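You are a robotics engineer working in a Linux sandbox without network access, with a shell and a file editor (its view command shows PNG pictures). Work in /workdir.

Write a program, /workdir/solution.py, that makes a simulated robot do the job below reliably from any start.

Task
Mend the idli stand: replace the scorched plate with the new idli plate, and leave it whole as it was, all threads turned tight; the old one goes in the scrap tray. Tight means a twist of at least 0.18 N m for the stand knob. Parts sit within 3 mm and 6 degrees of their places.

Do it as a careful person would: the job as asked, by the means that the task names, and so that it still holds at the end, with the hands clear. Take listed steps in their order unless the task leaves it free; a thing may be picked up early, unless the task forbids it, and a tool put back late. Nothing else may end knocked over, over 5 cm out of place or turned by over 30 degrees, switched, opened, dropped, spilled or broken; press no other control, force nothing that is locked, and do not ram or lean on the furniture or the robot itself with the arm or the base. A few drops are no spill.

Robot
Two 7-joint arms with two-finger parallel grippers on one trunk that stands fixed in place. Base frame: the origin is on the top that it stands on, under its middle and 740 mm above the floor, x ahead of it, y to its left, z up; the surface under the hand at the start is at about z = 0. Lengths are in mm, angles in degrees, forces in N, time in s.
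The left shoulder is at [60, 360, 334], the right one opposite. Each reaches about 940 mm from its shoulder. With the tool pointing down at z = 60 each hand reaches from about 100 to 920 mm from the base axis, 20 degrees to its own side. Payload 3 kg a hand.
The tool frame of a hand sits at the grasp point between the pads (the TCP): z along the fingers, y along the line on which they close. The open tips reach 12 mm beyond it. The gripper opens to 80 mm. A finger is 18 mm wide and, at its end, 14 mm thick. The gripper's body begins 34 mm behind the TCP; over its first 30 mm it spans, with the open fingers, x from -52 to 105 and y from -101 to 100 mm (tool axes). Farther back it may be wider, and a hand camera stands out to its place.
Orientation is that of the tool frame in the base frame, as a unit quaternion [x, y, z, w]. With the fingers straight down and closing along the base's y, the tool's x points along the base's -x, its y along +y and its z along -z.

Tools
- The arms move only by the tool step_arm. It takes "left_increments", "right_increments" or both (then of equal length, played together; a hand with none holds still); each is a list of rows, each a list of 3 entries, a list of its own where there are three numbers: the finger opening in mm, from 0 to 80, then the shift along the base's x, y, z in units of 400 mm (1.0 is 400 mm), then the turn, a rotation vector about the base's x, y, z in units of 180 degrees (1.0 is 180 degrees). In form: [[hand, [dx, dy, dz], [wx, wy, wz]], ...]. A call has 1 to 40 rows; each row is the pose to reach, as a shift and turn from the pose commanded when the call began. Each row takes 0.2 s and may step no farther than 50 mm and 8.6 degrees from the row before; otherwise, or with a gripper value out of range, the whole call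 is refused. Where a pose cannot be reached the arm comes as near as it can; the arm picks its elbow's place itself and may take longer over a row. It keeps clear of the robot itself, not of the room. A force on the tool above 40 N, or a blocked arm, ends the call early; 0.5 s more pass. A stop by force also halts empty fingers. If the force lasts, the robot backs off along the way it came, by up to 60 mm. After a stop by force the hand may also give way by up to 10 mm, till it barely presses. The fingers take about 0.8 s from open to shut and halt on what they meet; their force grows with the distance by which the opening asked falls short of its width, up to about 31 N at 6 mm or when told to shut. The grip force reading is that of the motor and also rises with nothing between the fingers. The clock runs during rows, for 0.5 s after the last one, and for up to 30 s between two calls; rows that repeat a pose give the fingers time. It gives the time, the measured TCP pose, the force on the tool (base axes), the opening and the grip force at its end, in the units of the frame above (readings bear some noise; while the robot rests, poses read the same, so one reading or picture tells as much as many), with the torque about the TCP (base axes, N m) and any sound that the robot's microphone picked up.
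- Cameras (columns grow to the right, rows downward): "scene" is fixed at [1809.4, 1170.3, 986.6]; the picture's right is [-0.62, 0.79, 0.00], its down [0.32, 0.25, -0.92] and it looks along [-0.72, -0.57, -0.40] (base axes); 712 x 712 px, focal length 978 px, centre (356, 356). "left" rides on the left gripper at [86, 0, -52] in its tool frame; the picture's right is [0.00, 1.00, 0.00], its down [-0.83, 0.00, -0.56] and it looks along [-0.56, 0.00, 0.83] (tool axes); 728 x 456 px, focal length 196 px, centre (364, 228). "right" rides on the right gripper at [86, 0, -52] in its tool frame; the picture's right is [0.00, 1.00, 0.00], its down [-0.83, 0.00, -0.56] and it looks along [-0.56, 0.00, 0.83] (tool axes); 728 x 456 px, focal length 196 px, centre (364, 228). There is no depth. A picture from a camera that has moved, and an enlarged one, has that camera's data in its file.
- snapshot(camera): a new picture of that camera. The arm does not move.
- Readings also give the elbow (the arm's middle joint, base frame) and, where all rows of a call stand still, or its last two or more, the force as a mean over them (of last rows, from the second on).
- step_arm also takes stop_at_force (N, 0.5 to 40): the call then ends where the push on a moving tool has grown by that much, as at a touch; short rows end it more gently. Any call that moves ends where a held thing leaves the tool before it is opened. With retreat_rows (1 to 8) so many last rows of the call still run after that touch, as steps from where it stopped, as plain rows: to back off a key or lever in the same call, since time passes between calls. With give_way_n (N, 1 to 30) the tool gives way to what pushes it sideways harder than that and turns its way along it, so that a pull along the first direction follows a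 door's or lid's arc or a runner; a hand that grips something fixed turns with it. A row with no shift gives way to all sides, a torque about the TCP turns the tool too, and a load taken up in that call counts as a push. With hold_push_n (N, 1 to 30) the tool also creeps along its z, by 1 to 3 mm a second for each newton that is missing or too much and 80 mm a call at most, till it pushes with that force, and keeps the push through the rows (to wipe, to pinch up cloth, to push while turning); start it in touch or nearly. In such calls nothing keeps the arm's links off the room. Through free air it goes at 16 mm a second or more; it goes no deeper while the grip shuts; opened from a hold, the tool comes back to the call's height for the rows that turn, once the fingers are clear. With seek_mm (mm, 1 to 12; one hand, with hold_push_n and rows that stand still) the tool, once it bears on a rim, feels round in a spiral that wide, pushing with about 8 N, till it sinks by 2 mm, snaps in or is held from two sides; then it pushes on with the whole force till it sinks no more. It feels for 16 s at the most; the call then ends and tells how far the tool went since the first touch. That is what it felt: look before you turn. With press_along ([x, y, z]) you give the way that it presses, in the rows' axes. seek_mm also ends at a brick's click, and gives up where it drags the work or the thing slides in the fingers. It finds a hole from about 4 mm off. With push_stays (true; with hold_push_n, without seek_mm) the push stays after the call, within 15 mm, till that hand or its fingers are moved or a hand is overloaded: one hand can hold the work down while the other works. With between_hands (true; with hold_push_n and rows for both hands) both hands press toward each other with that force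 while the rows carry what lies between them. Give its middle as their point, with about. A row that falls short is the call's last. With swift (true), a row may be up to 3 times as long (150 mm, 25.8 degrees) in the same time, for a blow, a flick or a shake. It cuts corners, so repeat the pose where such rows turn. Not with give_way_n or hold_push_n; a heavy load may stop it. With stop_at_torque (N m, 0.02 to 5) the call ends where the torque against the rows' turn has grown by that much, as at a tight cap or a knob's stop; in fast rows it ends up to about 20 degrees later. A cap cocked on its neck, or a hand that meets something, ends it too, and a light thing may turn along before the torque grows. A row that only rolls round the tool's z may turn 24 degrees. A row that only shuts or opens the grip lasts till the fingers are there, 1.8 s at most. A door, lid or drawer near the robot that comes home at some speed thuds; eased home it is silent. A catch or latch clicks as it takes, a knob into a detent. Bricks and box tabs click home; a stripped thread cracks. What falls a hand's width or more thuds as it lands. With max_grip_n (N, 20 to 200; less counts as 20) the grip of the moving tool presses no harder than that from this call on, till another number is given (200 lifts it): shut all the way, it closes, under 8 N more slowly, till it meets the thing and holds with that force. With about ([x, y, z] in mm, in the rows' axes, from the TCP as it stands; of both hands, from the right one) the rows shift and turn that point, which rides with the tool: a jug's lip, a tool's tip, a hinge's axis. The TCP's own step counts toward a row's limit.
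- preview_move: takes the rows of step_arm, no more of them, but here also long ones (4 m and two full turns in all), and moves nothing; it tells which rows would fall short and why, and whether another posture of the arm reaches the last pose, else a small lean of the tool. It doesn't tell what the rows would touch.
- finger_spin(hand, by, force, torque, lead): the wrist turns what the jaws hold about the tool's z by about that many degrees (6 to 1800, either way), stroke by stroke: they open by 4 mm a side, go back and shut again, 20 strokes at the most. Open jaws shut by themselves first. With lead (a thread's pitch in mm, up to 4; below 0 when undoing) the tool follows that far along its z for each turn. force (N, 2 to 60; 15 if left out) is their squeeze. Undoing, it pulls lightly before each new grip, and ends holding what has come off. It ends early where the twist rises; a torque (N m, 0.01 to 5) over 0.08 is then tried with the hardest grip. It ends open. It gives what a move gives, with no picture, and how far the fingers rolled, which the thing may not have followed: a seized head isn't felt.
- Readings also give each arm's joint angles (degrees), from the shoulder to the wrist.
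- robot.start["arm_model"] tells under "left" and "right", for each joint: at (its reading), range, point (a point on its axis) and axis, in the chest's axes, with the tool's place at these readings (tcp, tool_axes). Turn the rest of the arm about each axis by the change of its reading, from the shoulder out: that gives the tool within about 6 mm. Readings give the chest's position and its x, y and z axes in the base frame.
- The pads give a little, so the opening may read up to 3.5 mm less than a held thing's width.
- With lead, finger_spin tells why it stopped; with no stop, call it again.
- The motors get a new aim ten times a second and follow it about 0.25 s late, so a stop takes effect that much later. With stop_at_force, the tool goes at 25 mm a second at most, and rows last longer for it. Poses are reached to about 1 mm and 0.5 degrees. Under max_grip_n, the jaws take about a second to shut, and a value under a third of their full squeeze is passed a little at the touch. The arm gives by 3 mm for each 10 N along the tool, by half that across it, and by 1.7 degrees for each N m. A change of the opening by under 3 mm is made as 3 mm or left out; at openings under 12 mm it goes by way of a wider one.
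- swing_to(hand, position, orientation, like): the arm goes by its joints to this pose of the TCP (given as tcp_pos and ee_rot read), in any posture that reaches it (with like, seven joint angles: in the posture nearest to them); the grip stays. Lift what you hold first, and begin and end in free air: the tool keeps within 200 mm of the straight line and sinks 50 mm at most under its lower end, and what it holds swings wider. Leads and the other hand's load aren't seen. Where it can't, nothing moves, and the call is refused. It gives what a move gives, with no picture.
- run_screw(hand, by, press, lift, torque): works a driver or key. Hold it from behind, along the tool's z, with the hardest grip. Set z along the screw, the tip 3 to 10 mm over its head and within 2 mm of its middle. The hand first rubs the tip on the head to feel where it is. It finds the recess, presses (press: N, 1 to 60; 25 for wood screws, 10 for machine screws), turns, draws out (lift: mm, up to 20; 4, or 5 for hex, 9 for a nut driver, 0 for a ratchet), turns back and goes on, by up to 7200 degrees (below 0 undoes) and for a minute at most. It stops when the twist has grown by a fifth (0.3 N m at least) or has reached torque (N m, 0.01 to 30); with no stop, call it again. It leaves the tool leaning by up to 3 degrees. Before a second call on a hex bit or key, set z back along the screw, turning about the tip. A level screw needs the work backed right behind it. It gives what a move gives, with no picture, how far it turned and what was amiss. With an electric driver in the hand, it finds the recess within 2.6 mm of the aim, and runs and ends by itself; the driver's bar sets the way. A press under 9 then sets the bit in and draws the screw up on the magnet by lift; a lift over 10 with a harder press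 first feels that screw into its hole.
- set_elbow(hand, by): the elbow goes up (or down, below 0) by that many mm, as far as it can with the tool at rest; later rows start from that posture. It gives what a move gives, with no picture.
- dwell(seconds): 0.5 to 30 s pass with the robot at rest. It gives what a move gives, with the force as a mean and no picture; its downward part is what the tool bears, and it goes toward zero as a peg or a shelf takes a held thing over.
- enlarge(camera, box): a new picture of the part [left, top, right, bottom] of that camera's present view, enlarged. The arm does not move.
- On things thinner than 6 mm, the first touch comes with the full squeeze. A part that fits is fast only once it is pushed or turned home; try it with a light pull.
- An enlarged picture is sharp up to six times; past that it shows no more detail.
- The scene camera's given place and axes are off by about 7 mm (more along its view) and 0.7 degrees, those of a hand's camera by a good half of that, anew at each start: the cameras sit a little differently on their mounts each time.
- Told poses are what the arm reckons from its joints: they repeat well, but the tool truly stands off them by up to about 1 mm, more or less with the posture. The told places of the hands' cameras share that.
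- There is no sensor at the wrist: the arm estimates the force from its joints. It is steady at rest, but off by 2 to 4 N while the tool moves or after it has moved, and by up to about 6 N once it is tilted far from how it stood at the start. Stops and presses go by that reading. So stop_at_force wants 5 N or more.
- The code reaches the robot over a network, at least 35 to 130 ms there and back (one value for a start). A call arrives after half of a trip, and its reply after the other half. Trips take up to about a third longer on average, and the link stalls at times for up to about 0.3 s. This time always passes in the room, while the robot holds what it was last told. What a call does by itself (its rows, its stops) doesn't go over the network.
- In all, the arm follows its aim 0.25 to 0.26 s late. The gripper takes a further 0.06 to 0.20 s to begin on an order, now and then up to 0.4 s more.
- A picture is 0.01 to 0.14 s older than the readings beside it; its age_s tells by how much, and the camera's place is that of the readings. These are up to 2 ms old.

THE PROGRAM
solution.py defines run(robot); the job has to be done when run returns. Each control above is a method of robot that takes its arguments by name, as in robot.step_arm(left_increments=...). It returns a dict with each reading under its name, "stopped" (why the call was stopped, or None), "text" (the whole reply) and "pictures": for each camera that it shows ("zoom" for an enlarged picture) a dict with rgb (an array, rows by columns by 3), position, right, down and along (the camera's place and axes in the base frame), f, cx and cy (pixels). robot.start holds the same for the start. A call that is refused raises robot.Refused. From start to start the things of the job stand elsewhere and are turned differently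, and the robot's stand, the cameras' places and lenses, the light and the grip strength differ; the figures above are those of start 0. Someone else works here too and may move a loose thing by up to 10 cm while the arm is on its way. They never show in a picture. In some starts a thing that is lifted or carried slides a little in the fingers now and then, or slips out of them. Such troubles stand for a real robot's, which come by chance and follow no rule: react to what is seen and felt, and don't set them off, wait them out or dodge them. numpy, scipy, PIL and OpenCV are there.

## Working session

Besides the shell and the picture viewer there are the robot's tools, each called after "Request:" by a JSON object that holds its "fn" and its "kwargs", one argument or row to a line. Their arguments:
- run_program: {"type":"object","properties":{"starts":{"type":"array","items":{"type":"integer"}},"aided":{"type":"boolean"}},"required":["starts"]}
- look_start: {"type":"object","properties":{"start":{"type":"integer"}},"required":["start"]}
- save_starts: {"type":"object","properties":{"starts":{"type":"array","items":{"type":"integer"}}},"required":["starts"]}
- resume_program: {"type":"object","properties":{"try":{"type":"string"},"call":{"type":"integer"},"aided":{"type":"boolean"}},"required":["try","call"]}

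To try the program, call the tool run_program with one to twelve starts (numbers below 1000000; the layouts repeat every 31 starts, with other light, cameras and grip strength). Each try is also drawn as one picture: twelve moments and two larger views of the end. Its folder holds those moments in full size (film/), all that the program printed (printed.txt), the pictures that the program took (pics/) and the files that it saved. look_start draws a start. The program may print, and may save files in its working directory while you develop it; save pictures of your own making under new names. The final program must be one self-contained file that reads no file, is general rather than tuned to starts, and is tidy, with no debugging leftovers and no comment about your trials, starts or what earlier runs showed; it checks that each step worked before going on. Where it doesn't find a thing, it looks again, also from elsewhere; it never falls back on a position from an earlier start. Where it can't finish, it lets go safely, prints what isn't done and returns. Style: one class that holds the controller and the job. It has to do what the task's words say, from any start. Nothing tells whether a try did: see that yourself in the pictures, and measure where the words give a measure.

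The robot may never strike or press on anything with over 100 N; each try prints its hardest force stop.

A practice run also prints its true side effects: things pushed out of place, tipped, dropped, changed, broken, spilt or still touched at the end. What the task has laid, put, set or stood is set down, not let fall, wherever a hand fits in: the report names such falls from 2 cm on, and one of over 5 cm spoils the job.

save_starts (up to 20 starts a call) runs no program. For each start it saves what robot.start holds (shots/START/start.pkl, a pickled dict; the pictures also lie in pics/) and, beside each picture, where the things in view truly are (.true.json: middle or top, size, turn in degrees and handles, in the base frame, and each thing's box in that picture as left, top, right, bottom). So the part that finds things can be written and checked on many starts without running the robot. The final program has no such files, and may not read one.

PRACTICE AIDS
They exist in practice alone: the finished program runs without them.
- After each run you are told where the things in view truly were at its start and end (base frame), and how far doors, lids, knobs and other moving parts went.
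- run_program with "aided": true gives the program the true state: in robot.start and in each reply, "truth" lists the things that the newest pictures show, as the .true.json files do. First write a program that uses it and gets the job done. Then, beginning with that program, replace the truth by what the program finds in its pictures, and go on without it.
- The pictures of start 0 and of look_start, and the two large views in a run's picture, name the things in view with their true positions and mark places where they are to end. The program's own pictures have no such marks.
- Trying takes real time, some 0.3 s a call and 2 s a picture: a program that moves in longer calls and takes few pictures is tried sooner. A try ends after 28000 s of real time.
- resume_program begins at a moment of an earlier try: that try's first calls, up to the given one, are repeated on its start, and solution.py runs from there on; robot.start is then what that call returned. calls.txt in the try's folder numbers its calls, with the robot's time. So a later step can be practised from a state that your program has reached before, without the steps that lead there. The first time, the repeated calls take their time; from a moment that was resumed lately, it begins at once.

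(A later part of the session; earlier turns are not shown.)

```bash
cd /workdir; sed -n 1,560p src.py
```

```text
"""Mend the idli stand: swap its scorched plate for the new one and screw the knob tight again.

Lengths are in mm and angles in degrees; poses are 4 x 4 matrices in the base frame.
A step that goes wrong raises RuntimeError, upon which the robot looks round and tries it again.
"""
import itertools

import cv2
import numpy as np
from scipy.optimize import least_squares
from scipy.spatial.transform import Rotation

SIDE = {'left': 1, 'right': -1}
DOWN = np.diag([-1.0, 1.0, -1.0])

# The parts; heights count from the underside of each.
PLATE_RADIUS, FACE_TOP, RIM_TOP, HUB_BOTTOM, HUB_TOP = 80, 13.8, 22, 12, 42
LEVELS, FIRST_SEAT, SPACING, STAGGER, ROD_TOP = 4, 18, 30, 60, 164
KNOB_RADIUS, NECK_RADIUS, KNOB_HEIGHT, KNOB_SEAT = 14.4, 9.7, 26, 150
THREAD_LENGTH, THREAD_ANGLE = 6, 6 * 360
TRAY_SIZE, TRAY_FLOOR, TRAY_TOP = 210, 4, 28
HUB_WIDTH, KNOB_WIDTH, EDGE_WIDTH = (18, 24), (23, 36), (0.7, 14)  # the least and most that the shut fingers read on each

# The way of working.
LEAN = 42           # a hand on a hub leans so far that the rod passes in front of it
LOWEST_ON_ROD = 66.7  # any lower, and the rod's tip meets the camera's bracket
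UPRIGHT_CAMERA = 34  # at this lean the hand's camera looks straight down
PAD_MIDDLE, GRIP_DEPTH, KNOB_GRIP = 3, 6, 17
ROLLS = 75, 45, 22.5  # how far the wrist rolls either way on the knob: the most that it has room for
TIPPING = 50, -30   # from one lean to the other the hand turns a knob on the table by nearly a quarter
SCOOP = 44          # banked so far, the open hand gets one fingertip down to the table
WIGGLE = 25         # turning the knob so far on the rod's tip lets it slip on
HOVER, HIGH = 220, 380
KNOB_ROOM = 45      # bare table round a place for the knob
TALLEST = 280       # height granted to whatever else stands on the table
PUSH = 15           # N on the knob, so that the table holds the stand against the twist
TIGHT = 0.32        # N m, with a margin over the 0.18 asked for
NIP = 7.5           # the last of the thread is taken in turns of this size
CREEP = 5           # the round foot creeps about so far with the knob that is run off
MOST_STEPS, MOST_TROUBLES = 60, 10
CELL, MAP_HALF, SURVEYED = 5, 900, 650  # the map's grid and half width; how far from the middle things are looked for
KNOB, NEW, SCORCHED = 'knob', 'new plate', 'scorched plate'

# Balls (x, y, z, radius) that fill the hand and wrist, in the tool frame.
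HAND_BALLS = np.array([(0, y, -62, 32) for y in (-72, -36, 0, 36, 72)]
                      + [(93, 0, -69, 22), (55, 0, -84, 12), (-40, 0, -66, 22),
                         (0, 0, -115, 46), (0, 0, -160, 48), (0, 0, -215, 50)], float)


def turn(axis, degrees):
    return Rotation.from_rotvec(np.multiply.outer(degrees, np.eye(3)['xyz'.index(axis)]), degrees=True).as_matrix()


def rotvec(rotation):
    return Rotation.from_matrix(rotation).as_rotvec(degrees=True)


def pose(position=(0, 0, 0), rotation=np.eye(3)):
    """A pose, or a stack of them."""
    T = np.zeros(np.broadcast_shapes(np.shape(position)[:-1], np.shape(rotation)[:-2]) + (4, 4))
    T[..., :3, :3], T[..., :3, 3], T[..., 3, 3] = rotation, position, 1
    return T


def tool_pose(position, yaw, lean, bank=0):
    """The fingers point down; the hand then leans toward `yaw` from them, or banks to the right of that."""
    return pose(position, turn('z', yaw) @ turn('y', lean) @ turn('x', bank) @ DOWN)


def scoop_pose(side, out=71, z=48, bank=SCOOP):
    """The hand banked toward +x, with the finger of one side below the other."""
    return tool_pose((out, 0, z), 90 * side, 0, bank * side)


def transfers(source, goals, turns, leans, yaws=np.arange(-180, 180, 15)):
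    """All pairs of a grip at the source and a drop at a goal, with the first and the last lean."""
    yaw, goal, twist = (a.ravel() for a in np.meshgrid(yaws, np.arange(len(goals)), turns))
    return np.stack([tool_pose(source, yaw, leans[0]), tool_pose(np.array(goals)[goal], yaw + twist, leans[-1])], 1)


def nudge(v):
    return pose(v[:3], Rotation.from_rotvec(v[3:], degrees=True).as_matrix())


def at_height(T, z):
    T = T.copy()
    T[..., 2, 3] = z
    return T


def apply(T, points):
    """Points given in a frame, or in each of a stack of frames, as points of the base frame."""
    shift = T[:3, 3] if T.ndim == 2 else T[..., None, :3, 3]
    return np.asarray(points, float) @ np.swapaxes(T[..., :3, :3], -1, -2) + shift


def apart(A, B):
    return np.linalg.norm(A[..., :2, 3] - B[..., :2, 3], axis=-1)


def alike(A, B):
    return apart(A, B) < 50 and abs(A - B)[:3, :3].max() < 0.3


def yaw_of(T):
    return np.degrees(np.arctan2(-T[..., 0, 1], T[..., 1, 1]))


def heading_of(vector):
    return np.degrees(np.arctan2(vector[..., 1], vector[..., 0]))


def tilt_of(T):
    return np.degrees(np.arccos(np.clip(T[2, 2], -1, 1)))


def wrap(angle, period=360):
    return (angle + period / 2) % period - period / 2


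def polar(radius, angle):
    return np.stack([radius * np.cos(np.radians(angle)), radius * np.sin(np.radians(angle))], -1)


def spread(points, gap):
    """Those of the points, taken in their order, that keep a gap from each other."""
    kept = []
    while len(points):
        kept.append(points[0])
        points = points[np.linalg.norm(points - points[0], axis=1) > gap]
    return kept


def outline(circles):
    """Points and outward normals on level circles given as (x, y, z, radius, count)."""
    points, normals = [], []
    for x, y, z, radius, count in circles:
        normals.append(np.c_[polar(1, (np.arange(count) + 0.5) * 360 / count), np.zeros(count)])
        points.append([x, y, z] + radius * normals[-1])
    return np.vstack(points), np.vstack(normals)


CUPS = [(*polar(46, a), FACE_TOP, 28.5, 30) for a in (0, 120, 240)]
HOLES = [(*polar(r, a + b), FACE_TOP, 3.28, 10)
         for a in (60, 180, 300) for r, b in ((45, 0), (62, -9.75), (62, 9.75))]
RIM = [(0, 0, RIM_TOP, PLATE_RADIUS, 48), (0, 0, RIM_TOP, PLATE_RADIUS - 1.5, 24)]
HUB = [(0, 0, HUB_TOP, 11, 16), (0, 0, HUB_TOP, 4.65, 8)]
FACE, FLAT, PLATE = outline(CUPS + HOLES), outline(CUPS + HOLES + RIM), outline(CUPS + HOLES + RIM + HUB)
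UNDERSIDE = outline(CUPS + HOLES + [(0, 0, FACE_TOP, 78.3, 48), (0, 0, FACE_TOP, 79.7, 24), (0, 0, FACE_TOP, 5.5, 24)])
RIM_UNDERSIDE = outline([(0, 0, HUB_BOTTOM, PLATE_RADIUS, 24)])[0]
OVERTURN = pose((0, 0, FACE_TOP + HUB_BOTTOM), turn('x', 180))  # puts a plate's underside where its face was
KNOB_PARTS = (outline([(0, 0, -7.5, KNOB_RADIUS, 24), (0, 0, 7, KNOB_RADIUS, 24), (0, 0, 9, 1, 4)])[0],
              outline([(0, 0, -17, NECK_RADIUS, 24), (0, 0, -7.5, NECK_RADIUS, 24)])[0])
KNOB_RESTS = ([pose((0, 0, 17)), pose((0, 0, 9), turn('x', 180))]  # upright, upside down, and on its side
              + [pose((0, 0, KNOB_RADIUS), turn('z', a) @ turn('y', 90)) for a in range(0, 360, 10)])
FOOT = outline([(0, 0, 2, 60.5, 90)])
MIDDLE = pose((300, 0, 0))
SIDESTEPS = pose(np.vstack([(0, 0, 0), outline([(0, 0, 0, 1.4, 6), (0, 0, 0, 2.8, 10)])[0]]))  # to feel for a bore's middle

# The middles of balls of 20 mm radius that fill what is carried, from the TCP.
NO_LOAD, KNOB_LOAD = np.zeros((0, 3)), np.array([(0, 0, -10)])
PLATE_LOAD, HANGING_LOAD = outline([(0, 0, -20, 60, 8)])[0], outline([(0, 0, -180, 100, 8)])[0]

AHEAD = {hand: tool_pose((500, 260 * side, 480), 0, 0) for hand, side in SIDE.items()}
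ASIDE = {hand: tool_pose((280, 740 * side, 480), 60 * side, 0) for hand, side in SIDE.items()}
PARKED = {hand: tool_pose((100, 1020 * side, 420), 86 * side, 0) for hand, side in SIDE.items()}


class IdliStandMender:
    def __init__(self, robot):
        self.robot = robot
        self.readings = dict(robot.start)
        self.opening = dict.fromkeys(SIDE, 80)
        self.arms = {hand: {key: np.array(value, float) for key, value in robot.start['arm_model'][hand].items()}
                     for hand in SIDE}
        self.chest = pose(robot.start['chest position'], np.transpose(robot.start['chest axes']))
        self.camera_error = {hand: np.eye(4) for hand in SIDE}
        self.calibrated = set()
        self.blank_view = {}
        for hand in SIDE:
            view = self.as_view(hand, robot.start['pictures'][hand])
            self.blank_view[hand] = dict(view, camera=np.linalg.inv(self.tcp(hand)) @ view['camera'])
        self.table_colour = {}
        self.free = self.tall_distance = None
        self.stand = self.top = self.tray = None   # the stand's foot, its top plate, the scrap tray
        self.home = None                           # the top plate's first pose, till the stand is back there
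        self.stack = ['plate %d' % (level + 1) for level in range(LEVELS)]
        self.wanted = list(self.stack)
        self.yaws = []                             # the lowest plate's yaw, as each plate of the stack implied it
        self.lag = 0                               # how far the foot has turned without its plates
        self.count = None                          # plates on the stand when it was last seen
        self.top_scorched = False
        self.screwed = THREAD_ANGLE                # how far the knob is turned onto its thread; None while it is off
        self.twist_reached = None
        self.inspected = False
        self.missing = None                        # the thing that is in the hand, or lost
        self.blocked = []
        self.lying = {}                            # name: pose, of the loose things on the table
        self.hand = None                           # the hand at work
        self.refuge = None                         # tool pose in which what is held can be set down
        self.cruise = HOVER                        # the height at which the present route is travelled

    # ------------------------------------------------------------------ moving

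    def call(self, control, **arguments):
        reply = getattr(self.robot, control)(**arguments)
        self.readings.update(reply)
        return reply

    def tcp(self, hand):
        return pose(self.readings[hand + '_tcp_pos'], Rotation.from_quat(self.readings[hand + '_ee_rot']).as_matrix())

    def rows(self, hand, poses):
        here = self.tcp(hand)
        return {hand + '_increments': [[self.opening[hand], ((T[:3, 3] - here[:3, 3]) / 400).tolist(),
                                        (rotvec(T[:3, :3] @ here[:3, :3].T) / 180).tolist()] for T in poses]}

    def between(self, hand, A, B, share, arc=True):
        """The pose part way from A to B, on a line that is straight or that bends round the shoulder."""
        position = A[..., :3, 3] + share * (B[..., :3, 3] - A[..., :3, 3])
        if arc:
            shoulder = self.shoulder(hand)
            a, b, line = ((spot[..., :2] - shoulder) @ [1, 1j] for spot in (A[..., 3], B[..., 3], position))
            bend = a * (b / a) ** share
            position[..., :2] = shoulder + polar(np.maximum(abs(line), np.minimum(abs(bend), 300)), np.angle(bend, deg=True))
        whole = rotvec(B[..., :3, :3] @ np.swapaxes(A[..., :3, :3], -1, -2))
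        return pose(position, Rotation.from_rotvec(share * whole, degrees=True).as_matrix() @ A[..., :3, :3])

    def move(self, goal, step=45, arc=False, touch=None):
        """Ease the working hand to a pose; with `touch` (N), return whether it met something."""
        hand, start = self.hand, self.tcp(self.hand)
        samples = np.array([self.between(hand, start, goal, s, arc)[:3, 3] for s in np.linspace(0, 1, 21)])
        length = 20 * np.linalg.norm(np.diff(samples, axis=0), axis=1).max()
        angle = np.linalg.norm(rotvec(goal[:3, :3] @ start[:3, :3].T))
        count = int(max(length / step, angle / 8.2) * np.pi / 2) + 1
        poses = [self.between(hand, start, goal, np.sin(np.pi / 2 * (i + 1) / count) ** 2, arc) for i in range(count)]
        options = {'stop_at_force': touch} if touch else {}
        for first in range(0, count, 40):
            stopped = self.call('step_arm', **self.rows(hand, poses[first:first + 40]), **options)['stopped']
            if stopped and touch and 'force on the tool' in stopped:
                return True
            if stopped:
                raise RuntimeError('the %s hand %s' % (hand, stopped))
        if np.linalg.norm(self.tcp(hand)[:3, 3] - goal[:3, 3]) > 15:
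            raise RuntimeError('the %s hand fell short of its goal' % hand)
        return False

    def settle(self, goal):
        """Take out what error is left after a move in free air."""
        for _ in range(3):
            self.call('dwell', seconds=0.5)
            miss = np.linalg.inv(goal) @ self.tcp(self.hand)
            if np.linalg.norm(miss[:3, 3]) < 0.4 and np.linalg.norm(rotvec(miss[:3, :3])) < 0.3:
                return
            self.move(goal)

    def lift(self, z, **options):
        return self.move(at_height(self.tcp(self.hand), z), **options)

    def cross(self, goal, step=30):
        """Go over to hover above a pose, at the height that the route calls for."""
        if self.tcp(self.hand)[2, 3] < self.cruise - 10:
            self.lift(self.cruise, step=step)
        self.move(at_height(goal, self.cruise), step, arc=True)
        if self.cruise > HOVER:
            self.lift(HOVER, step=step)
        self.call('dwell', seconds=0.5)

    def in_reach(self, poses):
        return 'every row is in reach' in self.robot.preview_move(**self.rows(self.hand, poses))['text']

    def ways_up(self, z):
        """Ways from here to a height: straight up, then the roomiest that turn first and veer to the table's middle."""
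        here = self.tcp(self.hand)
        yield [at_height(here, z)]
        yaw, share = (a.ravel() for a in np.meshgrid(np.arange(-90, 91, 15), (0, 0.3, 0.6, 1)))
        turned = pose(here[:3, 3], turn('z', yaw) @ here[:3, :3])
        goals = pose(np.outer(share, (MIDDLE - here)[:3, 3] * (1, 1, 0))) @ at_height(turned, z)
        ways = np.stack([turned, at_height(turned, max(here[2, 3], HOVER - 20)), goals], 1)
        joints, merit = np.tile(self.readings[self.hand + '_joint angles'], (len(ways), 1)), -abs(yaw) / 5 - 20 * share
        for T in ways.swapaxes(0, 1):
            joints, margin = self.track(self.hand, joints, T, 8)
            merit += margin
        yield from ways[np.argsort(-merit)[:20]]

    def rise(self, z):
        """Take the empty hand up, keeping clear of the robot."""
        way = next(filter(self.in_reach, self.ways_up(z)), None)
        if way is not None:
            for T in way:
                self.move(T, 35)
        elif self.tcp(self.hand)[2, 3] < HOVER - 25 or not self.swing_to(AHEAD[self.hand]):
            self.lift(z, step=35)

    def set_fingers(self, opening):
        self.opening[self.hand] = opening
        self.call('step_arm', **self.rows(self.hand, [self.tcp(self.hand)]))

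    def roll(self, angle, step, **options):
        """Turn the tool about its own axis, clockwise as seen from behind."""
        start, count = self.tcp(self.hand), int(abs(angle) / step) + 1
        poses = [start @ pose(rotation=turn('z', angle * (i + 1) / count)) for i in range(count)]
< truncated lines 303-317 >
....postures(self.hand, goal[None])
            joints = options[0, margin[0].argmax()]
        try:
            reply = self.call('swing_to', hand=self.hand, position=goal[:3, 3].tolist(), like=joints.tolist(),
                              orientation=Rotation.from_matrix(goal[:3, :3]).as_quat().tolist())
        except self.robot.Refused:
            return False
        return not reply['stopped']

    def swing(self, hand, goal, joints=None):
        """Take an empty hand up and over to a pose high above the table; return whether it got there."""
        self.hand = hand
        if apart(self.tcp(hand), PARKED[hand]) < 50:
            self.move(ASIDE[hand], arc=True)
        if self.tcp(hand)[2, 3] < HIGH - 10:
            self.rise(HIGH)
        return self.swing_to(goal, joints) or self.swing_to(AHEAD[hand]) and self.swing_to(goal, joints)

    def park(self, hand):
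        """Stretch an arm out to its side, clear of the table and of the other arm."""
        if apart(self.tcp(hand), PARKED[hand]) > 20:
            if not self.swing(hand, ASIDE[hand]):
                raise RuntimeError('the %s arm cannot get out of the way' % hand)
            self.move(PARKED[hand], arc=True)

    def take_turn(self, hand):
        self.park(next(other for other in SIDE if other != hand))
        self.hand = hand

    # ------------------------------------------------------------------ planning

    def shoulder(self, hand):
        return apply(self.chest, self.arms[hand]['point'][0])[:2]

    def forward(self, hand, joints):
        """Tool poses, and the joints' points and axes, for rows of joint angles."""
        arm, T = self.arms[hand], np.tile(self.chest, (len(joints), 1, 1))
        points, axes = [], []
        for angle, point, axis in zip((joints - arm['at']).T, arm['point'], arm['axis']):
            points.append(T[:, :3, :3] @ point + T[:, :3, 3])
            axes.append(T[:, :3, :3] @ axis)
            rotation = Rotation.from_rotvec(np.outer(angle, axis), degrees=True).as_matrix()
            T = T @ pose(point - rotation @ point, rotation)
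        return T @ pose(arm['tcp'], arm['tool_axes'].T), np.stack(points, 1), np.stack(axes, 1)

    def track(self, hand, joints, goals, rounds=3, load=NO_LOAD):
        """Lead the joints to the goals as the arm would; return them with the margin that is left."""
        low, high = self.arms[hand]['range'].T
        for left in range(rounds, -1, -1):
            T, points, axes = self.forward(hand, joints)
            miss = np.c_[(goals[:, :3, 3] - T[:, :3, 3]) / 300,
                         np.radians(rotvec(goals[:, :3, :3] @ T[:, :3, :3].transpose(0, 2, 1)))]
            if left:
                J = np.dstack([np.cross(axes, T[:, None, :3, 3] - points) / 300, axes])
                change = np.degrees(J @ np.linalg.solve(J.transpose(0, 2, 1) @ J + 0.003 * np.eye(6), miss[..., None]))
                change = change[..., 0] / np.maximum(1, abs(change).max(1) / 30)
                joints = np.clip(joints + change, low, high)
        margin = np.minimum(self.clearance(hand, T, points, axes, load), 3 * np.minimum(joints - low, high - joints).min(1))
        return joints, np.where(np.linalg.norm(miss, axis=1) < 0.01, np.minimum(margin, 45), -99)

    def clearance(self, hand, T, points, axes, load):
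        """Least distance of the arm and its load from the robot and from what stands about."""
        def beside(start, end, radius):
            line = np.subtract(end, start)
            share = np.clip((balls - start) @ line / (line @ line), 0, 1)
            return np.linalg.norm(balls - start - share[..., None] * line, axis=-1) - radius

        def over(distance, top):
            return np.hypot(np.maximum(distance, 0), np.maximum(balls[..., 2] - top, 0))

        elbow, wrist = points[:, 3], points[:, 4]
        forearm = wrist - axes[:, 4] * np.sum((wrist - elbow) * axes[:, 4], 1, keepdims=True)
        arm = [(points[:, 1] + points[:, 2]) / 2, points[:, 2], elbow + 45 * axes[:, 3], elbow - 45 * axes[:, 3],
               0.7 * forearm + 0.3 * wrist, 0.35 * forearm + 0.65 * wrist, wrist + 55 * axes[:, 5], wrist - 55 * axes[:, 5]]
        balls = np.concatenate([np.stack(arm, 1), apply(T, HAND_BALLS[:, :3]), load + T[:, None, :3, 3]], 1)
        radii = np.r_[np.full(len(arm), 58), HAND_BALLS[:, 3], np.full(len(load), 20)]
        x, y = self.shoulder(hand)
        own_base = np.minimum(beside((x + 24, y, 0), (x + 24, y, 340), 81), beside((x - 56, y, 350), (x + 56, y, 350), 66))
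        own_base[:, :5] = np.inf
        trunk = [beside((0, 0, 110), (-190, 0, 1000), 18), beside((-80, 0, 0), (30, 0, 0), 89)]
        other_arm = [beside((x + 24, -y, 0), (x + 24, -y, 340), 81), beside((x - 56, -y, 350), (x + 56, -y, 350), 100),
                     beside((x, -y, 334), (x, -1.5 * y, 620), 80)]
        gaps = np.min([own_base, *trunk, *other_arm], 0)
        guarded = np.arange(len(radii)) < len(arm) + len(HAND_BALLS)  # what the robot keeps clear of itself by itself
        gaps = [np.maximum(gaps, guarded * (gaps + radii + 25) / 2)]
        if self.tall_distance is not None:
            cell = np.clip((balls[..., :2] + MAP_HALF) // CELL, 0, 2 * MAP_HALF // CELL).astype(int)
            gaps.append(over(self.tall_distance[cell[..., 1], cell[..., 0]], TALLEST))
            away = np.linalg.norm(balls[..., :2] - self.stand[:2, 3], axis=-1)
            stand = np.minimum(over(away - PLATE_RADIUS, self.seat(len(self.stack) - 1) + RIM_TOP), over(away - 15, ROD_TOP))
            gaps.append(np.where(((apart(T, self.stand) > 30) & (len(load) == 0))[:, None], stand, np.inf))
        return (np.min(gaps, 0) - radii).min(1)

    def postures(self, hand, goals, swivels=(0, -30, 30, -60, 60)):
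        """For each goal, postures with the elbow swung aside by about those angles, and their margins."""
        side, swivel = SIDE[hand], np.tile(swivels, len(goals))
        goals = np.repeat(goals, len(swivels), 0)
        bearing = heading_of(goals[:, :2, 3] - 210 * goals[:, :2, 2] - self.shoulder(hand))
        seeds = np.tile([0.0, 10, 0, 115, 0, 60, 0], (len(goals), 1))
        seeds[:, 0], seeds[:, 2] = -side * (bearing + swivel), 0.8 * side * swivel
        seeds[:, 6] = wrap(side * (yaw_of(goals) - bearing) + 45) - 45
        joints, margin = self.track(hand, seeds, goals, 25)
        return joints.reshape(-1, len(swivels), 7), (margin - abs(joints[:, 2]) / 10).reshape(-1, len(swivels))

    def legs(self, hand, grip, drop, roll):
        """The way from the grip to the drop and up from there, as (tool pose, whether the load is carried across)."""
        def rolled(T):
            return [T @ pose(rotation=turn('z', a)) for a in (roll / 2, roll, 0, -roll / 2, -roll, 0)]

        over_grip, over_drop = at_height(grip, self.cruise), at_height(drop, self.cruise)
        way = [(T, False) for T in (rolled(grip) if roll and apart(grip, self.stand).max() < 30 else [])]
        way += [(self.between(hand, grip, over_grip, s), False) for s in (0.5, 1)]
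        way += [(self.between(hand, over_grip, over_drop, s), True) for s in np.arange(1, 11) / 10]
        way += [(self.between(hand, over_drop, drop, s), False) for s in (0.5, 1)]
        way += [(T, False) for T in (rolled(drop) if roll and apart(drop, self.stand).max() < 30 else [])]
        return way + [(over_drop, False), (at_height(drop, HIGH), False)]

    def routes(self, pairs, load, roll):
        """The pairs of grip and drop that an arm has a clear way for, best first, as (hand, joints, grip, drop)."""
        found = []
        grips, index = np.unique(pairs[:, 0], axis=0, return_inverse=True)
        for hand in SIDE:
            joints, margin = self.postures(hand, grips)
            pair, posture = np.nonzero(((margin > 0) & (margin >= np.sort(margin, 1)[:, -2:-1]))[index.ravel()])
            if not len(pair):
                continue
            grip, drop = pairs[pair, 0], pairs[pair, 1]
            joints, margin = self.track(hand, joints[index.ravel()[pair], posture], grip, 0)
            for T, carried in self.legs(hand, grip, drop, roll):
                alive = margin > 0
                if alive.any():
                    joints[alive], left = self.track(hand, joints[alive], T[alive], load=load if carried else NO_LOAD)
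                    margin[alive] = np.minimum(margin[alive], left)
            effort = apart(grip, drop) + abs(wrap(yaw_of(drop) - yaw_of(grip))) + 2 * abs(joints[:, 2]) + abs(joints[:, 4])
            merit = margin - effort / 30 + 4 * (hand == self.hand)
            found += [(merit[i], hand, joints[i], grip[i], drop[i]) for i in np.nonzero(margin > 0)[0]]
        return [route[1:] for route in sorted(found, key=lambda route: -route[0])]

    def set_out(self, choices, load=NO_LOAD, roll=0, heights=(HOVER, HIGH)):
        """Choose a route that the arm confirms and hover over its far end; return (grip, drop), or None.

        The choices are stacks of such pairs; they and the heights to travel at come in order of preference.
        """
        for self.cruise, pairs in itertools.product(heights, filter(len, choices)):
            failed = []
            for hand, joints, grip, drop in self.routes(pairs, load, roll):
                if any(sum(other == hand and alike(end, T) for other, T in failed) > 1 for end in (grip, drop)):
                    continue
                self.take_turn(hand)
                way = [T for T, _ in self.legs(hand, grip, drop, roll)][::-1] + [grip]
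                if not self.swing(hand, way[0], joints):
                    failed.append((hand, drop))
                elif not self.in_reach(way):
                    failed.append((hand, grip if self.in_reach(way[:len(way) // 2]) else drop))
                else:
                    self.lift(self.cruise)
                    self.call('dwell', seconds=0.5)
                    return grip, drop
                if len(failed) > 12:
                    break
        return None

    def room(self, points, handled=None):
        """How far points of the table are from the things on it, but for the one being handled."""
        taken = [(self.stand, PLATE_RADIUS + 25), (self.tray, 0.65 * TRAY_SIZE)] + [(T, 20) for T in self.blocked]
        taken += [(T, 40 if name == KNOB else PLATE_RADIUS + self.overlap(T))
                  for name, T in self.lying.items() if name != handled]
        return np.min([np.linalg.norm(points[..., :2] - T[:2, 3], axis=-1) - size for T, size in taken], 0)

    def with_room(self, pairs, handled):
        """Those pairs of grip and drop in which a hand that comes low keeps off the other things."""
        balls, radii = apply(pairs, HAND_BALLS[:, :3]), HAND_BALLS[:, 3]
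        return pairs[((self.room(balls, handled) > radii) | (balls[..., 2] - radii > HUB_TOP + 4)).all((1, 2))]

    # ------------------------------------------------------------------ seeing

    def as_view(self, hand, picture):
        told = pose(picture['position'], Rotation.from_matrix(
            np.transpose([picture['right'], picture['down'], picture['along']])).as_matrix())
        return {'hand': hand, 'image': np.log(np.float32(picture['rgb']) + 20), 'f': picture['f'], 'told': told,
                'centre': np.array([picture['cx'], picture['cy']]) - 0.5, 'camera': told @ self.camera_error[hand]}

    def look(self, point=None, radius=None):
        """The working hand's view: all of it, or enlarged round a point; None if that is out of sight."""
        hand = self.hand
        if point is None:
            return self.as_view(hand, self.robot.snapshot(camera=hand)['pictures'][hand])
        view = self.blank_view[hand]
        view = dict(view, camera=self.tcp(hand) @ view['camera'] @ self.camera_error[hand])
        size = np.array(view['image'].shape[1::-1])
        if (abs(self.project(view, point) - size / 2) > size / 2).any():
            return None
        ring = np.clip(self.project(view, outline([(*point, radius, 16)])[0]), 0, size)
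        half = size / 2 * np.clip((np.ptp(ring, axis=0) / size).max(), 1 / 6, 1)
        middle = np.clip((ring.min(0) + ring.max(0)) / 2, half, size - half)
        box = np.r_[middle - half, middle + half].round().astype(int).tolist()
        return self.as_view(hand, self.robot.enlarge(camera=hand, box=box)['pictures']['zoom'])

    @staticmethod
    def project(view, points):
        local = apply(np.linalg.inv(view['camera']), points)
        return view['centre'] + view['f'] * local[..., :2] / np.maximum(local[..., 2:], 1e-3)

    @staticmethod
    def sample(image, pixels, how=cv2.INTER_LINEAR):
        return cv2.remap(image, np.float32(np.clip(pixels, -99, 9999)), None, how, borderValue=(np.nan,) * 4)

    def flatten(self, view, frame, half, step):
        """The picture as it lies on the xy plane of a frame, and the coordinates of its rows and columns."""
        ticks = np.arange(-round(half / step), round(half / step) + 1) * step
        x, y = np.meshgrid(ticks, ticks)
        blur = 0.4 * step * view['f'] / np.linalg.norm(view['camera'][:3, 3] - frame[:3, 3])
        pixels = self.project(view, apply(frame, np.dstack([x, y, 0 * x])))
        return self.sample(cv2.GaussianBlur(view['image'], (0, 0), blur), pixels), ticks

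    @staticmethod
    def edges(image):
        """Gradients with their angle doubled, so that either contrast counts alike; and their noise level."""
        gradient = cv2.Sobel(image, -1, 1, 0) + 1j * cv2.Sobel(image, -1, 0, 1)
        field = (gradient ** 2).sum(2)
        return np.nan_to_num(field), np.nanmedian(np.r_[abs(field).ravel(), 0]) + 1e-4

    def match(self, view, guess, reach, model, count=1, step=1.5):
        """The places near the guess, in its plane, where the model's outline lies best on edges."""
        points, normals = model
        frame = guess @ pose((0, 0, points[0, 2]))
        size = int(100 / step)
        flat, ticks = self.flatten(view, frame, reach + size * step, step)
        field, noise = self.edges(flat)
        field = field / (abs(field) + 6 * noise + 0.1)
        field = cv2.GaussianBlur(np.float32(np.dstack([field.real, field.imag])), (0, 0), 0.7)
        eye = apply(np.linalg.inv(frame), view['camera'][:3, 3])
        grow = eye[2] / (eye[2] - points[:, 2:] + points[0, 2])
        yaws = np.arange(-60, 60, 5) if model is FLAT else [0]
        scores = []
        for yaw in yaws:
            spots = eye[:2] + (points @ turn('z', yaw)[:2].T - eye[:2]) * grow
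            column, row = np.clip(np.round(spots / step).astype(int) + size, 0, 2 * size).T
            way = (normals @ turn('z', yaw).T @ [1, 1j, 0]) ** 2
            kernel = np.zeros((2 * size + 1, 2 * size + 1, 2), np.float32)
            np.add.at(kernel, (row, column), np.c_[way.real, way.imag] / len(way))
            scores.append(cv2.matchTemplate(field, kernel, cv2.TM_CCORR))
        scores, ticks, found = np.array(scores), ticks[size:-size], []
        for _ in range(count):
```

```bash
cd /workdir; sed -n 296,322p src.py; echo ......; sed -n 560,900p src.py
```

```text
        self.opening[self.hand] = opening
        self.call('step_arm', **self.rows(self.hand, [self.tcp(self.hand)]))

    def roll(self, angle, step, **options):
        """Turn the tool about its own axis, clockwise as seen from behind."""
        start, count = self.tcp(self.hand), int(abs(angle) / step) + 1
        poses = [start @ pose(rotation=turn('z', angle * (i + 1) / count)) for i in range(count)]
        poses = [start] * (3 if 'hold_push_n' in options else 0) + poses
        stopped = self.call('step_arm', **self.rows(self.hand, poses), **options)['stopped']
        if stopped:
            raise RuntimeError('the %s hand %s' % (self.hand, stopped))

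    def holds(self, width):
        return width[0] < self.readings[self.hand + '_gripper_width'] < width[1]

    def check_held(self, width, name):
        if not self.holds(width):
            raise RuntimeError('the %s has slipped out' % name)

    def swing_to(self, goal, joints=None):
        if joints is None:
            options, margin = self.postures(self.hand, goal[None])
            joints = options[0, margin[0].argmax()]
        try:
            reply = self.call('swing_to', hand=self.hand, position=goal[:3, 3].tolist(), like=joints.tolist(),
                              orientation=Rotation.from_matrix(goal[:3, :3]).as_quat().tolist())
        except self.robot.Refused:
......
        for _ in range(count):
            k, row, column = np.unravel_index(scores.argmax(), scores.shape)
            found.append((scores.max(), guess @ pose((ticks[column], ticks[row], 0), turn('z', yaws[k]))))
            scores[:, np.hypot(ticks[:, None] - ticks[row], ticks - ticks[column]) < 60] = -1
        return found

    def fit(self, view, T, model, spans, freedom=6):
        """Draw the model's outline onto ever nearer edges; return its pose and the share that lies on one."""
        points, normals = model
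        scale = view['f'] / np.linalg.norm(view['camera'][:3, 3] - T[:3, 3])
        field, noise = self.edges(cv2.GaussianBlur(view['image'], (0, 0), 0.8))
        field = np.float32(np.dstack([field.real, field.imag]))
        for span in spans:
            span = max(span * scale, 1.5)
            pixels = self.project(view, apply(T, points))
            along = self.project(view, apply(T, points + 0.01 * np.cross([0, 0, 1], normals))) - pixels
            across = along[:, ::-1] * [1, -1] / (np.linalg.norm(along, axis=1, keepdims=True) + 1e-12)
            offsets = np.arange(-span, span + 0.01, 0.2)
            values = np.nan_to_num(self.sample(field, pixels[:, None] + offsets[:, None] * across[:, None], cv2.INTER_CUBIC))
            values = (values @ [1, 1j]) * np.conj(across @ [1, 1j])[:, None] ** 2
            inner = values.real[:, 1:-1]
            peaks = ((inner >= values.real[:, 2:]) & (inner > values.real[:, :-2]) & (inner > 3 * noise)
                     & (inner > abs(values.imag[:, 1:-1])))
            seen = peaks.any(1)
            if seen.sum() < 12:
                return T, 0
            best = (peaks * abs(inner) ** 0.25 * np.exp(-(offsets[1:-1] / span) ** 2)).argmax(1)
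            targets = pixels + offsets[1:-1][best, None] * across

            def miss(v):
                moved = T @ nudge(np.pad(v, (0, 6 - freedom)))
                return np.sum((self.project(view, apply(moved, points[seen])) - targets[seen]) * across[seen], 1)

            result = least_squares(miss, np.zeros(freedom), loss='cauchy', f_scale=span / 4, max_nfev=12)
            T = T @ nudge(np.pad(result.x, (0, 6 - freedom)))
        return T, np.sum(abs(result.fun) < span / 2) / len(points)

    def find_plate(self, view, guess, reach, shifts=((0, 0), (8, 0), (-8, 0), (16, 0), (-16, 0))):
        """The pose of a plate near the guess, or None; `shifts` are changes of height and pitch to try."""
        best, best_share = None, 0.33
        for rise, pitch in shifts if view else ():
            start = guess @ pose((0, 0, rise + HUB_TOP), turn('y', pitch)) @ pose((0, 0, -HUB_TOP))
            T = self.match(view, start, reach, FLAT)[0][1]
            T = self.fit(view, T, FACE, (5, 4, 3, 2, 1.5, 1))[0]
            T, share = self.fit(view, T, PLATE, (1, 0.7, 0.5))
            if share > best_share:
                best, best_share = T, share
            if share > 0.5:
                break
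        return best

    def find_loose_plate(self, view, guess, reach):
        """As find_plate, for a plate on the table, which may lie upside down."""
        T = self.find_plate(view, guess @ OVERTURN if tilt_of(guess) > 90 else guess, reach)
        if T is not None and T[2, 3] > 10:
            face = self.fit(view, T, FACE, (3, 2, 1.5, 1, 0.7))[0]
            underside, share = self.fit(view, face, UNDERSIDE, (1, 0.7, 0.5))
            if share > self.fit(view, face, PLATE, (1, 0.7, 0.5))[1]:
                return underside @ OVERTURN
        return T

    def find_foot(self, view, guess, reach):
        """The pose of the bare stand, by the change of colour round it where no loose plate covers that; or None."""
        if view is None:
            return None
        view = dict(view, image=self.chroma(view['image']))
        T = self.match(view, guess, reach, FOOT)[0][1]
        shown = np.ones(len(FOOT[0]), bool)
        for name, other in self.lying.items():
            shown &= (name == KNOB) | (apart(pose(apply(T, FOOT[0])), other) > PLATE_RADIUS + 3)
        if shown.mean() < 0.45:
            return None
        T, share = self.fit(view, T, [part[shown] for part in FOOT], (3, 2, 1.5), 2)
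        return T if share > 0.55 else None

    def grey_spots(self, view):
        """Grey patches on the table that are round, dark and of the knob's size, as (likeness, pose)."""
        flat, ticks = self.flatten(view, at_height(MIDDLE, KNOB_RADIUS), SURVEYED + 50, 2.5)
        off = self.chroma(flat) - self.table_colour[view['hand']]
        grey, found = np.uint8((off[..., 1] > 0.3) & (off[..., 0] < 0.13)), []
        for contour in cv2.findContours(grey, cv2.RETR_EXTERNAL, cv2.CHAIN_APPROX_NONE)[0]:
            patch = cv2.drawContours(np.zeros_like(grey), [contour], 0, 1, -1)
            spots = ticks[np.argwhere(patch)[:, ::-1]]
            if len(spots) > 20 and np.median(flat[patch > 0, 1]) < np.nanmedian(flat[..., 1]) - 0.3:
                radii = 2 * np.sqrt(np.linalg.eigvalsh(np.cov(spots.T)))
                found.append((1 - abs(radii / KNOB_RADIUS - 1).max(), pose((*MIDDLE[:2, 3] + spots.mean(0), 0))))
        return [spot for spot in found if spot[0] > 0.5]

    @staticmethod
    def slopes(image, blur):
        image = cv2.GaussianBlur(np.float32(image), (0, 0), blur)
        return np.nan_to_num(np.dstack([cv2.Sobel(image, -1, 1, 0), cv2.Sobel(image, -1, 0, 1)]))

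    def find_knob(self, view, guess, reach):
        """The knob near the guess, by its dark silhouette: the spot under its head, with z along its axis; or None."""
        if view is None:
            return None
        for reach, step in ((reach, 1), (6, 0.4)):
            frame, size = pose(guess[:3, 3] + (0, 0, KNOB_RADIUS)), int(32 / step)
            flat, ticks = self.flatten(view, frame, reach + size * step, step)
            field = self.slopes(flat[..., :2].mean(2), 0.8) / step
            field /= np.linalg.norm(field, axis=2, keepdims=True) + 0.6
            eye, scores = (view['camera'] - frame)[:3, 3], []
            for rest in KNOB_RESTS:
                silhouette = np.full((2 * size + 1, 2 * size + 1), 255, np.uint8)
                for part in KNOB_PARTS:
                    rays = apply(rest, part) - (0, 0, KNOB_RADIUS) - eye
                    spots = (eye - rays * eye[2] / rays[:, 2:])[:, :2] / step + size
                    cv2.fillConvexPoly(silhouette, cv2.convexHull(np.int32(16 * spots)), 0, shift=4)
                kernel = self.slopes(silhouette, 0.7)
                scores.append(cv2.matchTemplate(field, kernel / np.linalg.norm(kernel, axis=2).sum(), cv2.TM_CCORR))
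            k, row, column = np.unravel_index(np.argmax(scores), np.shape(scores))
            guess = pose(guess[:3, 3] + (ticks[size + column], ticks[size + row], 0), KNOB_RESTS[k][:3, :3])
        if np.max(scores) < 0.5:
            return None
        return guess if k > 1 else pose(guess[:3, 3], turn('x', 180 * self.shows_bore(view, guess)))

    def shows_bore(self, view, knob):
        """Whether the end of the knob that is up has a hole in it: a dark spot, with brighter ground all round."""
        flat = self.flatten(view, pose(knob[:3, 3] + (0, 0, KNOB_HEIGHT)), 10, 1)[0].mean(2)
        ground = np.min([np.roll(flat, shift, (0, 1)) for shift in polar(5, np.arange(0, 360, 45)).round().astype(int)], 0)
        return (ground - flat)[5:-5, 5:-5].max() > 0.25

    @staticmethod
    def chroma(image):
        return image[..., [0, 2]] - image[..., 1:2]

    def is_table(self, view, flat, redder=0.13):
        off = self.chroma(flat) - self.table_colour[view['hand']]
        return (off[..., 0] > -0.13) & (off[..., 0] < redder) & (abs(off[..., 1]) < 0.28)

    def find_tray(self, view, guess, reach):
        """The pose of the tray as a red square of its size, or None."""
        if view is None:
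            return None
        flat, ticks = self.flatten(view, at_height(guess, TRAY_TOP - 4), reach + TRAY_SIZE, 3)
        red = np.uint8(self.chroma(flat)[..., 0] - self.table_colour[view['hand']][0] > 0.35)
        for contour in cv2.findContours(red, cv2.RETR_EXTERNAL, cv2.CHAIN_APPROX_SIMPLE)[0]:
            middle, sides, _ = cv2.minAreaRect(contour)
            if np.all(abs(3 * np.array(sides) - TRAY_SIZE) < 20) and 9 * cv2.contourArea(contour) > 0.5 * TRAY_SIZE ** 2:
                return pose((*apply(guess, (*(ticks[0] + 3 * np.array(middle)), 0))[:2], TRAY_FLOOR))
        return None

    def is_scorched(self, view, plate):
        """Steel is much greyer than the table; a scorched plate is at least as warm in colour."""
        flat = self.flatten(view, plate @ pose((0, 0, FACE_TOP)), 50, 2)[0]
        return np.nanmedian((self.chroma(flat) - self.table_colour[view['hand']]) @ [1, -1]) > -0.09

    # ------------------------------------------------------------------ getting to know the table

    @staticmethod
    def seat(level):
        return FIRST_SEAT + SPACING * level

    def overviews(self):
        """Wide views of the table from one place after another; the first two cover all of it."""
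        for x, y, yaw in ((400, 125, 0), (330, 480, 45), (500, 0, 0), (300, 60, -30)):
            for hand, side in SIDE.items():
                self.take_turn(hand)
                if self.swing(hand, tool_pose((x, side * y, HIGH), side * yaw, UPRIGHT_CAMERA)):
                    view = self.look()
                    if hand not in self.table_colour:
                        self.learn_table_colour(view)
                    yield view

    def learn_table_colour(self, view):
        colours = self.chroma(self.flatten(view, MIDDLE, 400, 5)[0][:, 45:115]).reshape(-1, 2)
        colours = colours[np.isfinite(colours).all(1)]
        counts, red, blue = np.histogram2d(*colours.T, bins=(np.arange(-1, 1.5, 0.05), np.arange(-2, 1, 0.1)))
        i, j = np.unravel_index(cv2.blur(counts, (3, 3)).argmax(), counts.shape)
        self.table_colour[view['hand']] = np.median(colours[(abs(colours - (red[i], blue[j])) < (0.15, 0.3)).all(1)], 0)

    def go_over(self, point, hands=SIDE, yaw=None, z=HIGH):
        """Bring a camera as nearly over a point as an arm comfortably can, if asked at about that yaw."""
        ticks = np.arange(-240, 241, 60)
        dx, dy, yaws = (a.ravel() for a in np.meshgrid(ticks, ticks, np.arange(-180, 180, 30)))
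        goals = tool_pose(np.c_[point[0] + dx, point[1] + dy, np.full(len(dx), z)], yaws, UPRIGHT_CAMERA)
        goals[:, :2, 3] += polar(42, yaws)
        options = []
        for hand in hands:
            joints, margin = self.postures(hand, goals, [0])
            cost = np.hypot(dx, dy) + 10 * (45 - margin[:, 0]) + abs(joints[:, 0, 4]) - 30 * (hand == self.hand)
            cost += 0 if yaw is None else 3 * abs(wrap(yaws - yaw))
            options += [(cost[i], hand, goals[i], joints[i, 0]) for i in np.argsort(cost)[:4]]
        for _, hand, goal, joints in sorted(options, key=lambda option: option[0]):
            self.take_turn(hand)
            if self.swing(hand, at_height(goal, HIGH), joints):
                if z < HIGH:
                    self.lift(z)
                return self.call('dwell', seconds=0.5)
        raise RuntimeError('no arm gets a view of %s' % np.round(point[:2]))

    def search(self, what, suspects, confirm, views=()):
        """Go over each place that a wide view suggests till `confirm` finds the thing there."""
        seen = []
        for batch in itertools.chain([views], ([view] for view in self.overviews())):
            hints = sorted((hint for view in batch for hint in suspects(view)), key=lambda hint: -hint[0])
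            for guess in [guess for _, guess in hints][:4]:
                if sum(apart(guess, other) < 30 for other in seen) < 2:
                    seen.append(guess)
                    found = confirm(guess)
                    if found is not None:
                        return found
        raise RuntimeError('the %s is nowhere to be seen' % what)

    def search_stand(self, views=()):
        def suspects(view):
            if not self.stack:
                return self.match(view, MIDDLE, SURVEYED, FOOT, 3, 2.5)
            return self.match(view, at_height(MIDDLE, self.seat(len(self.stack) - 1)), SURVEYED, FLAT, 2, 2.5)

        def confirm(guess):
            self.go_over(guess[:2, 3])
            return self.see_stand(guess, 40)

        return self.search('stand', suspects, confirm, views)

    def search_plate(self, views=()):
        """The pose of a plate on the table that is none of those already known."""
        def unknown(T):
            known = [other for name, other in self.lying.items() if name != KNOB]
            return all(apart(T, other) > 70 for other in known + [self.stand])

        def suspects(view):
            return [hint for hint in self.match(view, at_height(MIDDLE, 3), SURVEYED + 50, FLAT, 6, 2.5) if unknown(hint[1])]

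        def confirm(guess):
            outward = (guess - self.stand)[:2, 3] / apart(guess, self.stand)
            self.go_over(guess[:2, 3] + outward * max(0, 190 - apart(guess, self.stand)))
            plate = self.find_loose_plate(self.look(apply(guess, (0, 0, FACE_TOP)), 125), guess, 30)
            return plate if plate is not None and unknown(plate) and plate[2, 3] < 60 else None

        return self.search('plate', suspects, confirm, views)

    def search_knob(self):
        """Note where the knob is: on the rod, on the top plate, or on the table; begin over the stand."""
        def confirm(guess):
            self.go_over(guess[:2, 3])
            return self.find_knob(self.look(guess[:3, 3], 70), guess, 30)

        view = self.look((*self.stand[:2, 3], ROD_TOP), 110)
        if self.find_knob(view, at_height(self.stand, KNOB_SEAT + THREAD_LENGTH), 3) is not None:
            self.screwed = self.screwed or 0
        else:
            knob = self.find_knob(view, at_height(self.stand, self.top[2, 3] + 6), 65)
            self.screwed = None
            self.lying[KNOB] = self.search(KNOB, self.grey_spots, confirm) if knob is None else knob

    def search_tray(self, views=()):
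        def suspects(view):
            tray = self.find_tray(view, MIDDLE, 500)
            return [] if tray is None else [(1, tray)]

        return self.search('scrap tray', suspects, lambda tray: tray, views)

    def see_tray(self):
        """Note where the tray is; return whether it showed from where the hand is."""
        tray = self.find_tray(self.look(), self.tray, 120)
        self.tray = self.search_tray() if tray is None else tray
        return tray is not None

    def see_stand(self, guess, reach):
        """Look at the stand from where the hand is and note its place; return how many plates are on it, or None."""
        expected = len(self.stack)
        view = self.look((*guess[:2, 3], self.seat(expected - 1) + FACE_TOP), PLATE_RADIUS + 15 + reach)
        for count in sorted(range(LEVELS + 1), key=lambda count: abs(count - expected)):
            if count == 0:
                top = self.find_foot(view, pose((*guess[:2, 3], 0)), reach)
            else:
                top = self.find_plate(view, pose((*guess[:2, 3], self.seat(count - 1))), reach)
                if top is None or tilt_of(top) > 5 or top[2, 3] < FIRST_SEAT - 8:
                    continue
                count = int(round((top[2, 3] - FIRST_SEAT) / SPACING)) + 1
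                if self.hand not in self.calibrated and abs(count - expected) < 2:
                    count = expected
            if top is not None:
                if count and count == self.count:
                    self.yaws = [yaw + wrap(yaw_of(top) - yaw_of(self.top), 120) for yaw in self.yaws]
                elif 0 < count < (self.count or 0) and apart(top, self.stand) > 8:
                    self.yaws = []
                self.count, self.top, self.stand = count, top, pose((*apply(top, (0, 0, FACE_TOP))[:2], 0))
                self.top_scorched = count > 0 and self.is_scorched(view, top)
                return count
        return None

    def calibrate(self, hand):
        """Find how the camera truly sits on its hand, from views of the top plate from several sides."""
        bearing = heading_of(self.stand[:2, 3] - self.shoulder(hand))
        told, seen = [], []
        for yaw, aside, z in ((0, 0, HIGH), (-75, 70, 300), (75, -70, 300), (-150, 0, 300), (40, 90, HIGH), (-40, -90, 300)):
            yaw = bearing + SIDE[hand] * yaw
            self.go_over(self.stand[:2, 3] + polar(aside, yaw + 90), [hand], yaw, z)
            view = self.look(apply(self.top, (0, 0, FACE_TOP)), PLATE_RADIUS + 25)
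            plate = self.find_plate(view, pose((*self.top[:2, 3], self.seat(LEVELS - 1))), 20)
            if plate is not None:
                told.append(view['told'])
                seen.append(np.linalg.inv(view['camera']) @ plate @ pose((0, 0, FACE_TOP)))
            if len(told) == 4:
                break
        if len(told) < 3:
            raise RuntimeError('the %s camera does not see the stand well' % hand)

        def miss(v):
            plates = np.array(told) @ nudge(v) @ np.array(seen)
            places, tilts = plates[:, :3, 3], np.degrees(plates[:, :2, 2])
            return np.r_[(places - places.mean(0)).ravel() / 0.2, (tilts - tilts.mean(0)).ravel() / 0.25,
                         (places[:, 2].mean() - self.seat(LEVELS - 1) - FACE_TOP) / 0.3, tilts.mean(0) / 0.3,
                         v / (4, 4, 8, 0.4, 0.4, 0.4)]

        self.camera_error[hand] = nudge(least_squares(miss, np.zeros(6), loss='soft_l1').x)
        self.calibrated.add(hand)
        self.top = told[-1] @ self.camera_error[hand] @ seen[-1] @ pose((0, 0, -FACE_TOP))
        self.stand = pose((*self.top[:2, 3], 0))

    @staticmethod
    def without_hand(view):
        """A wide view with the open fingers and the gripper's body blanked out."""
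        rows, columns = np.indices(view['image'].shape[:2])
        aside, below = abs(columns - view['centre'][0]) / view['f'], (rows - view['centre'][1]) / view['f']
        hidden = (below > 0.8) | ((below > 0.24) & (aside > 0.31) & (aside < 0.45 + below))
        return dict(view, image=np.where(hidden[..., None], np.float32('nan'), view['image']))

    def draw_map(self, views):
        """Mark the bare table; whatever is bright and neither a part of the job nor the robot counts as tall."""
        free = bright = False
        columns = [(self.stand[:2, 3], PLATE_RADIUS + 15, ROD_TOP), (self.tray[:2, 3], 0.75 * TRAY_SIZE, TRAY_TOP)]
        columns += [(T[:2, 3], PLATE_RADIUS + 15, HUB_TOP + 20) for T in self.lying.values()]
        columns += [((0, 0), 110, 330)] + [(self.shoulder(hand), 150, 330) for hand in SIDE]
        for view in views:
            flat, ticks = self.flatten(self.without_hand(view), pose(), MAP_HALF, CELL)
            cells, eye = np.dstack(np.meshgrid(ticks, ticks)), view['camera'][:3, 3]
            table = self.is_table(view, flat)
            known = np.zeros_like(table)
            for middle, radius, top in columns:
                for z in np.linspace(0, top, 8):
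                    known |= np.linalg.norm(cells + (eye[:2] - cells) * z / eye[2] - middle, axis=2) < radius
            free |= table
            bright |= ~table & ~known & (flat[..., 1] > np.median(flat[table][:, 1]) - 0.35)
        self.free = cv2.morphologyEx(np.uint8(free), cv2.MORPH_CLOSE, np.ones((3, 3)))
        tall = cv2.morphologyEx(np.uint8(bright) & ~self.free, cv2.MORPH_OPEN, np.ones((3, 3)))
        self.tall_distance = CELL * cv2.distanceTransform(1 - tall, cv2.DIST_L2, 5)
```

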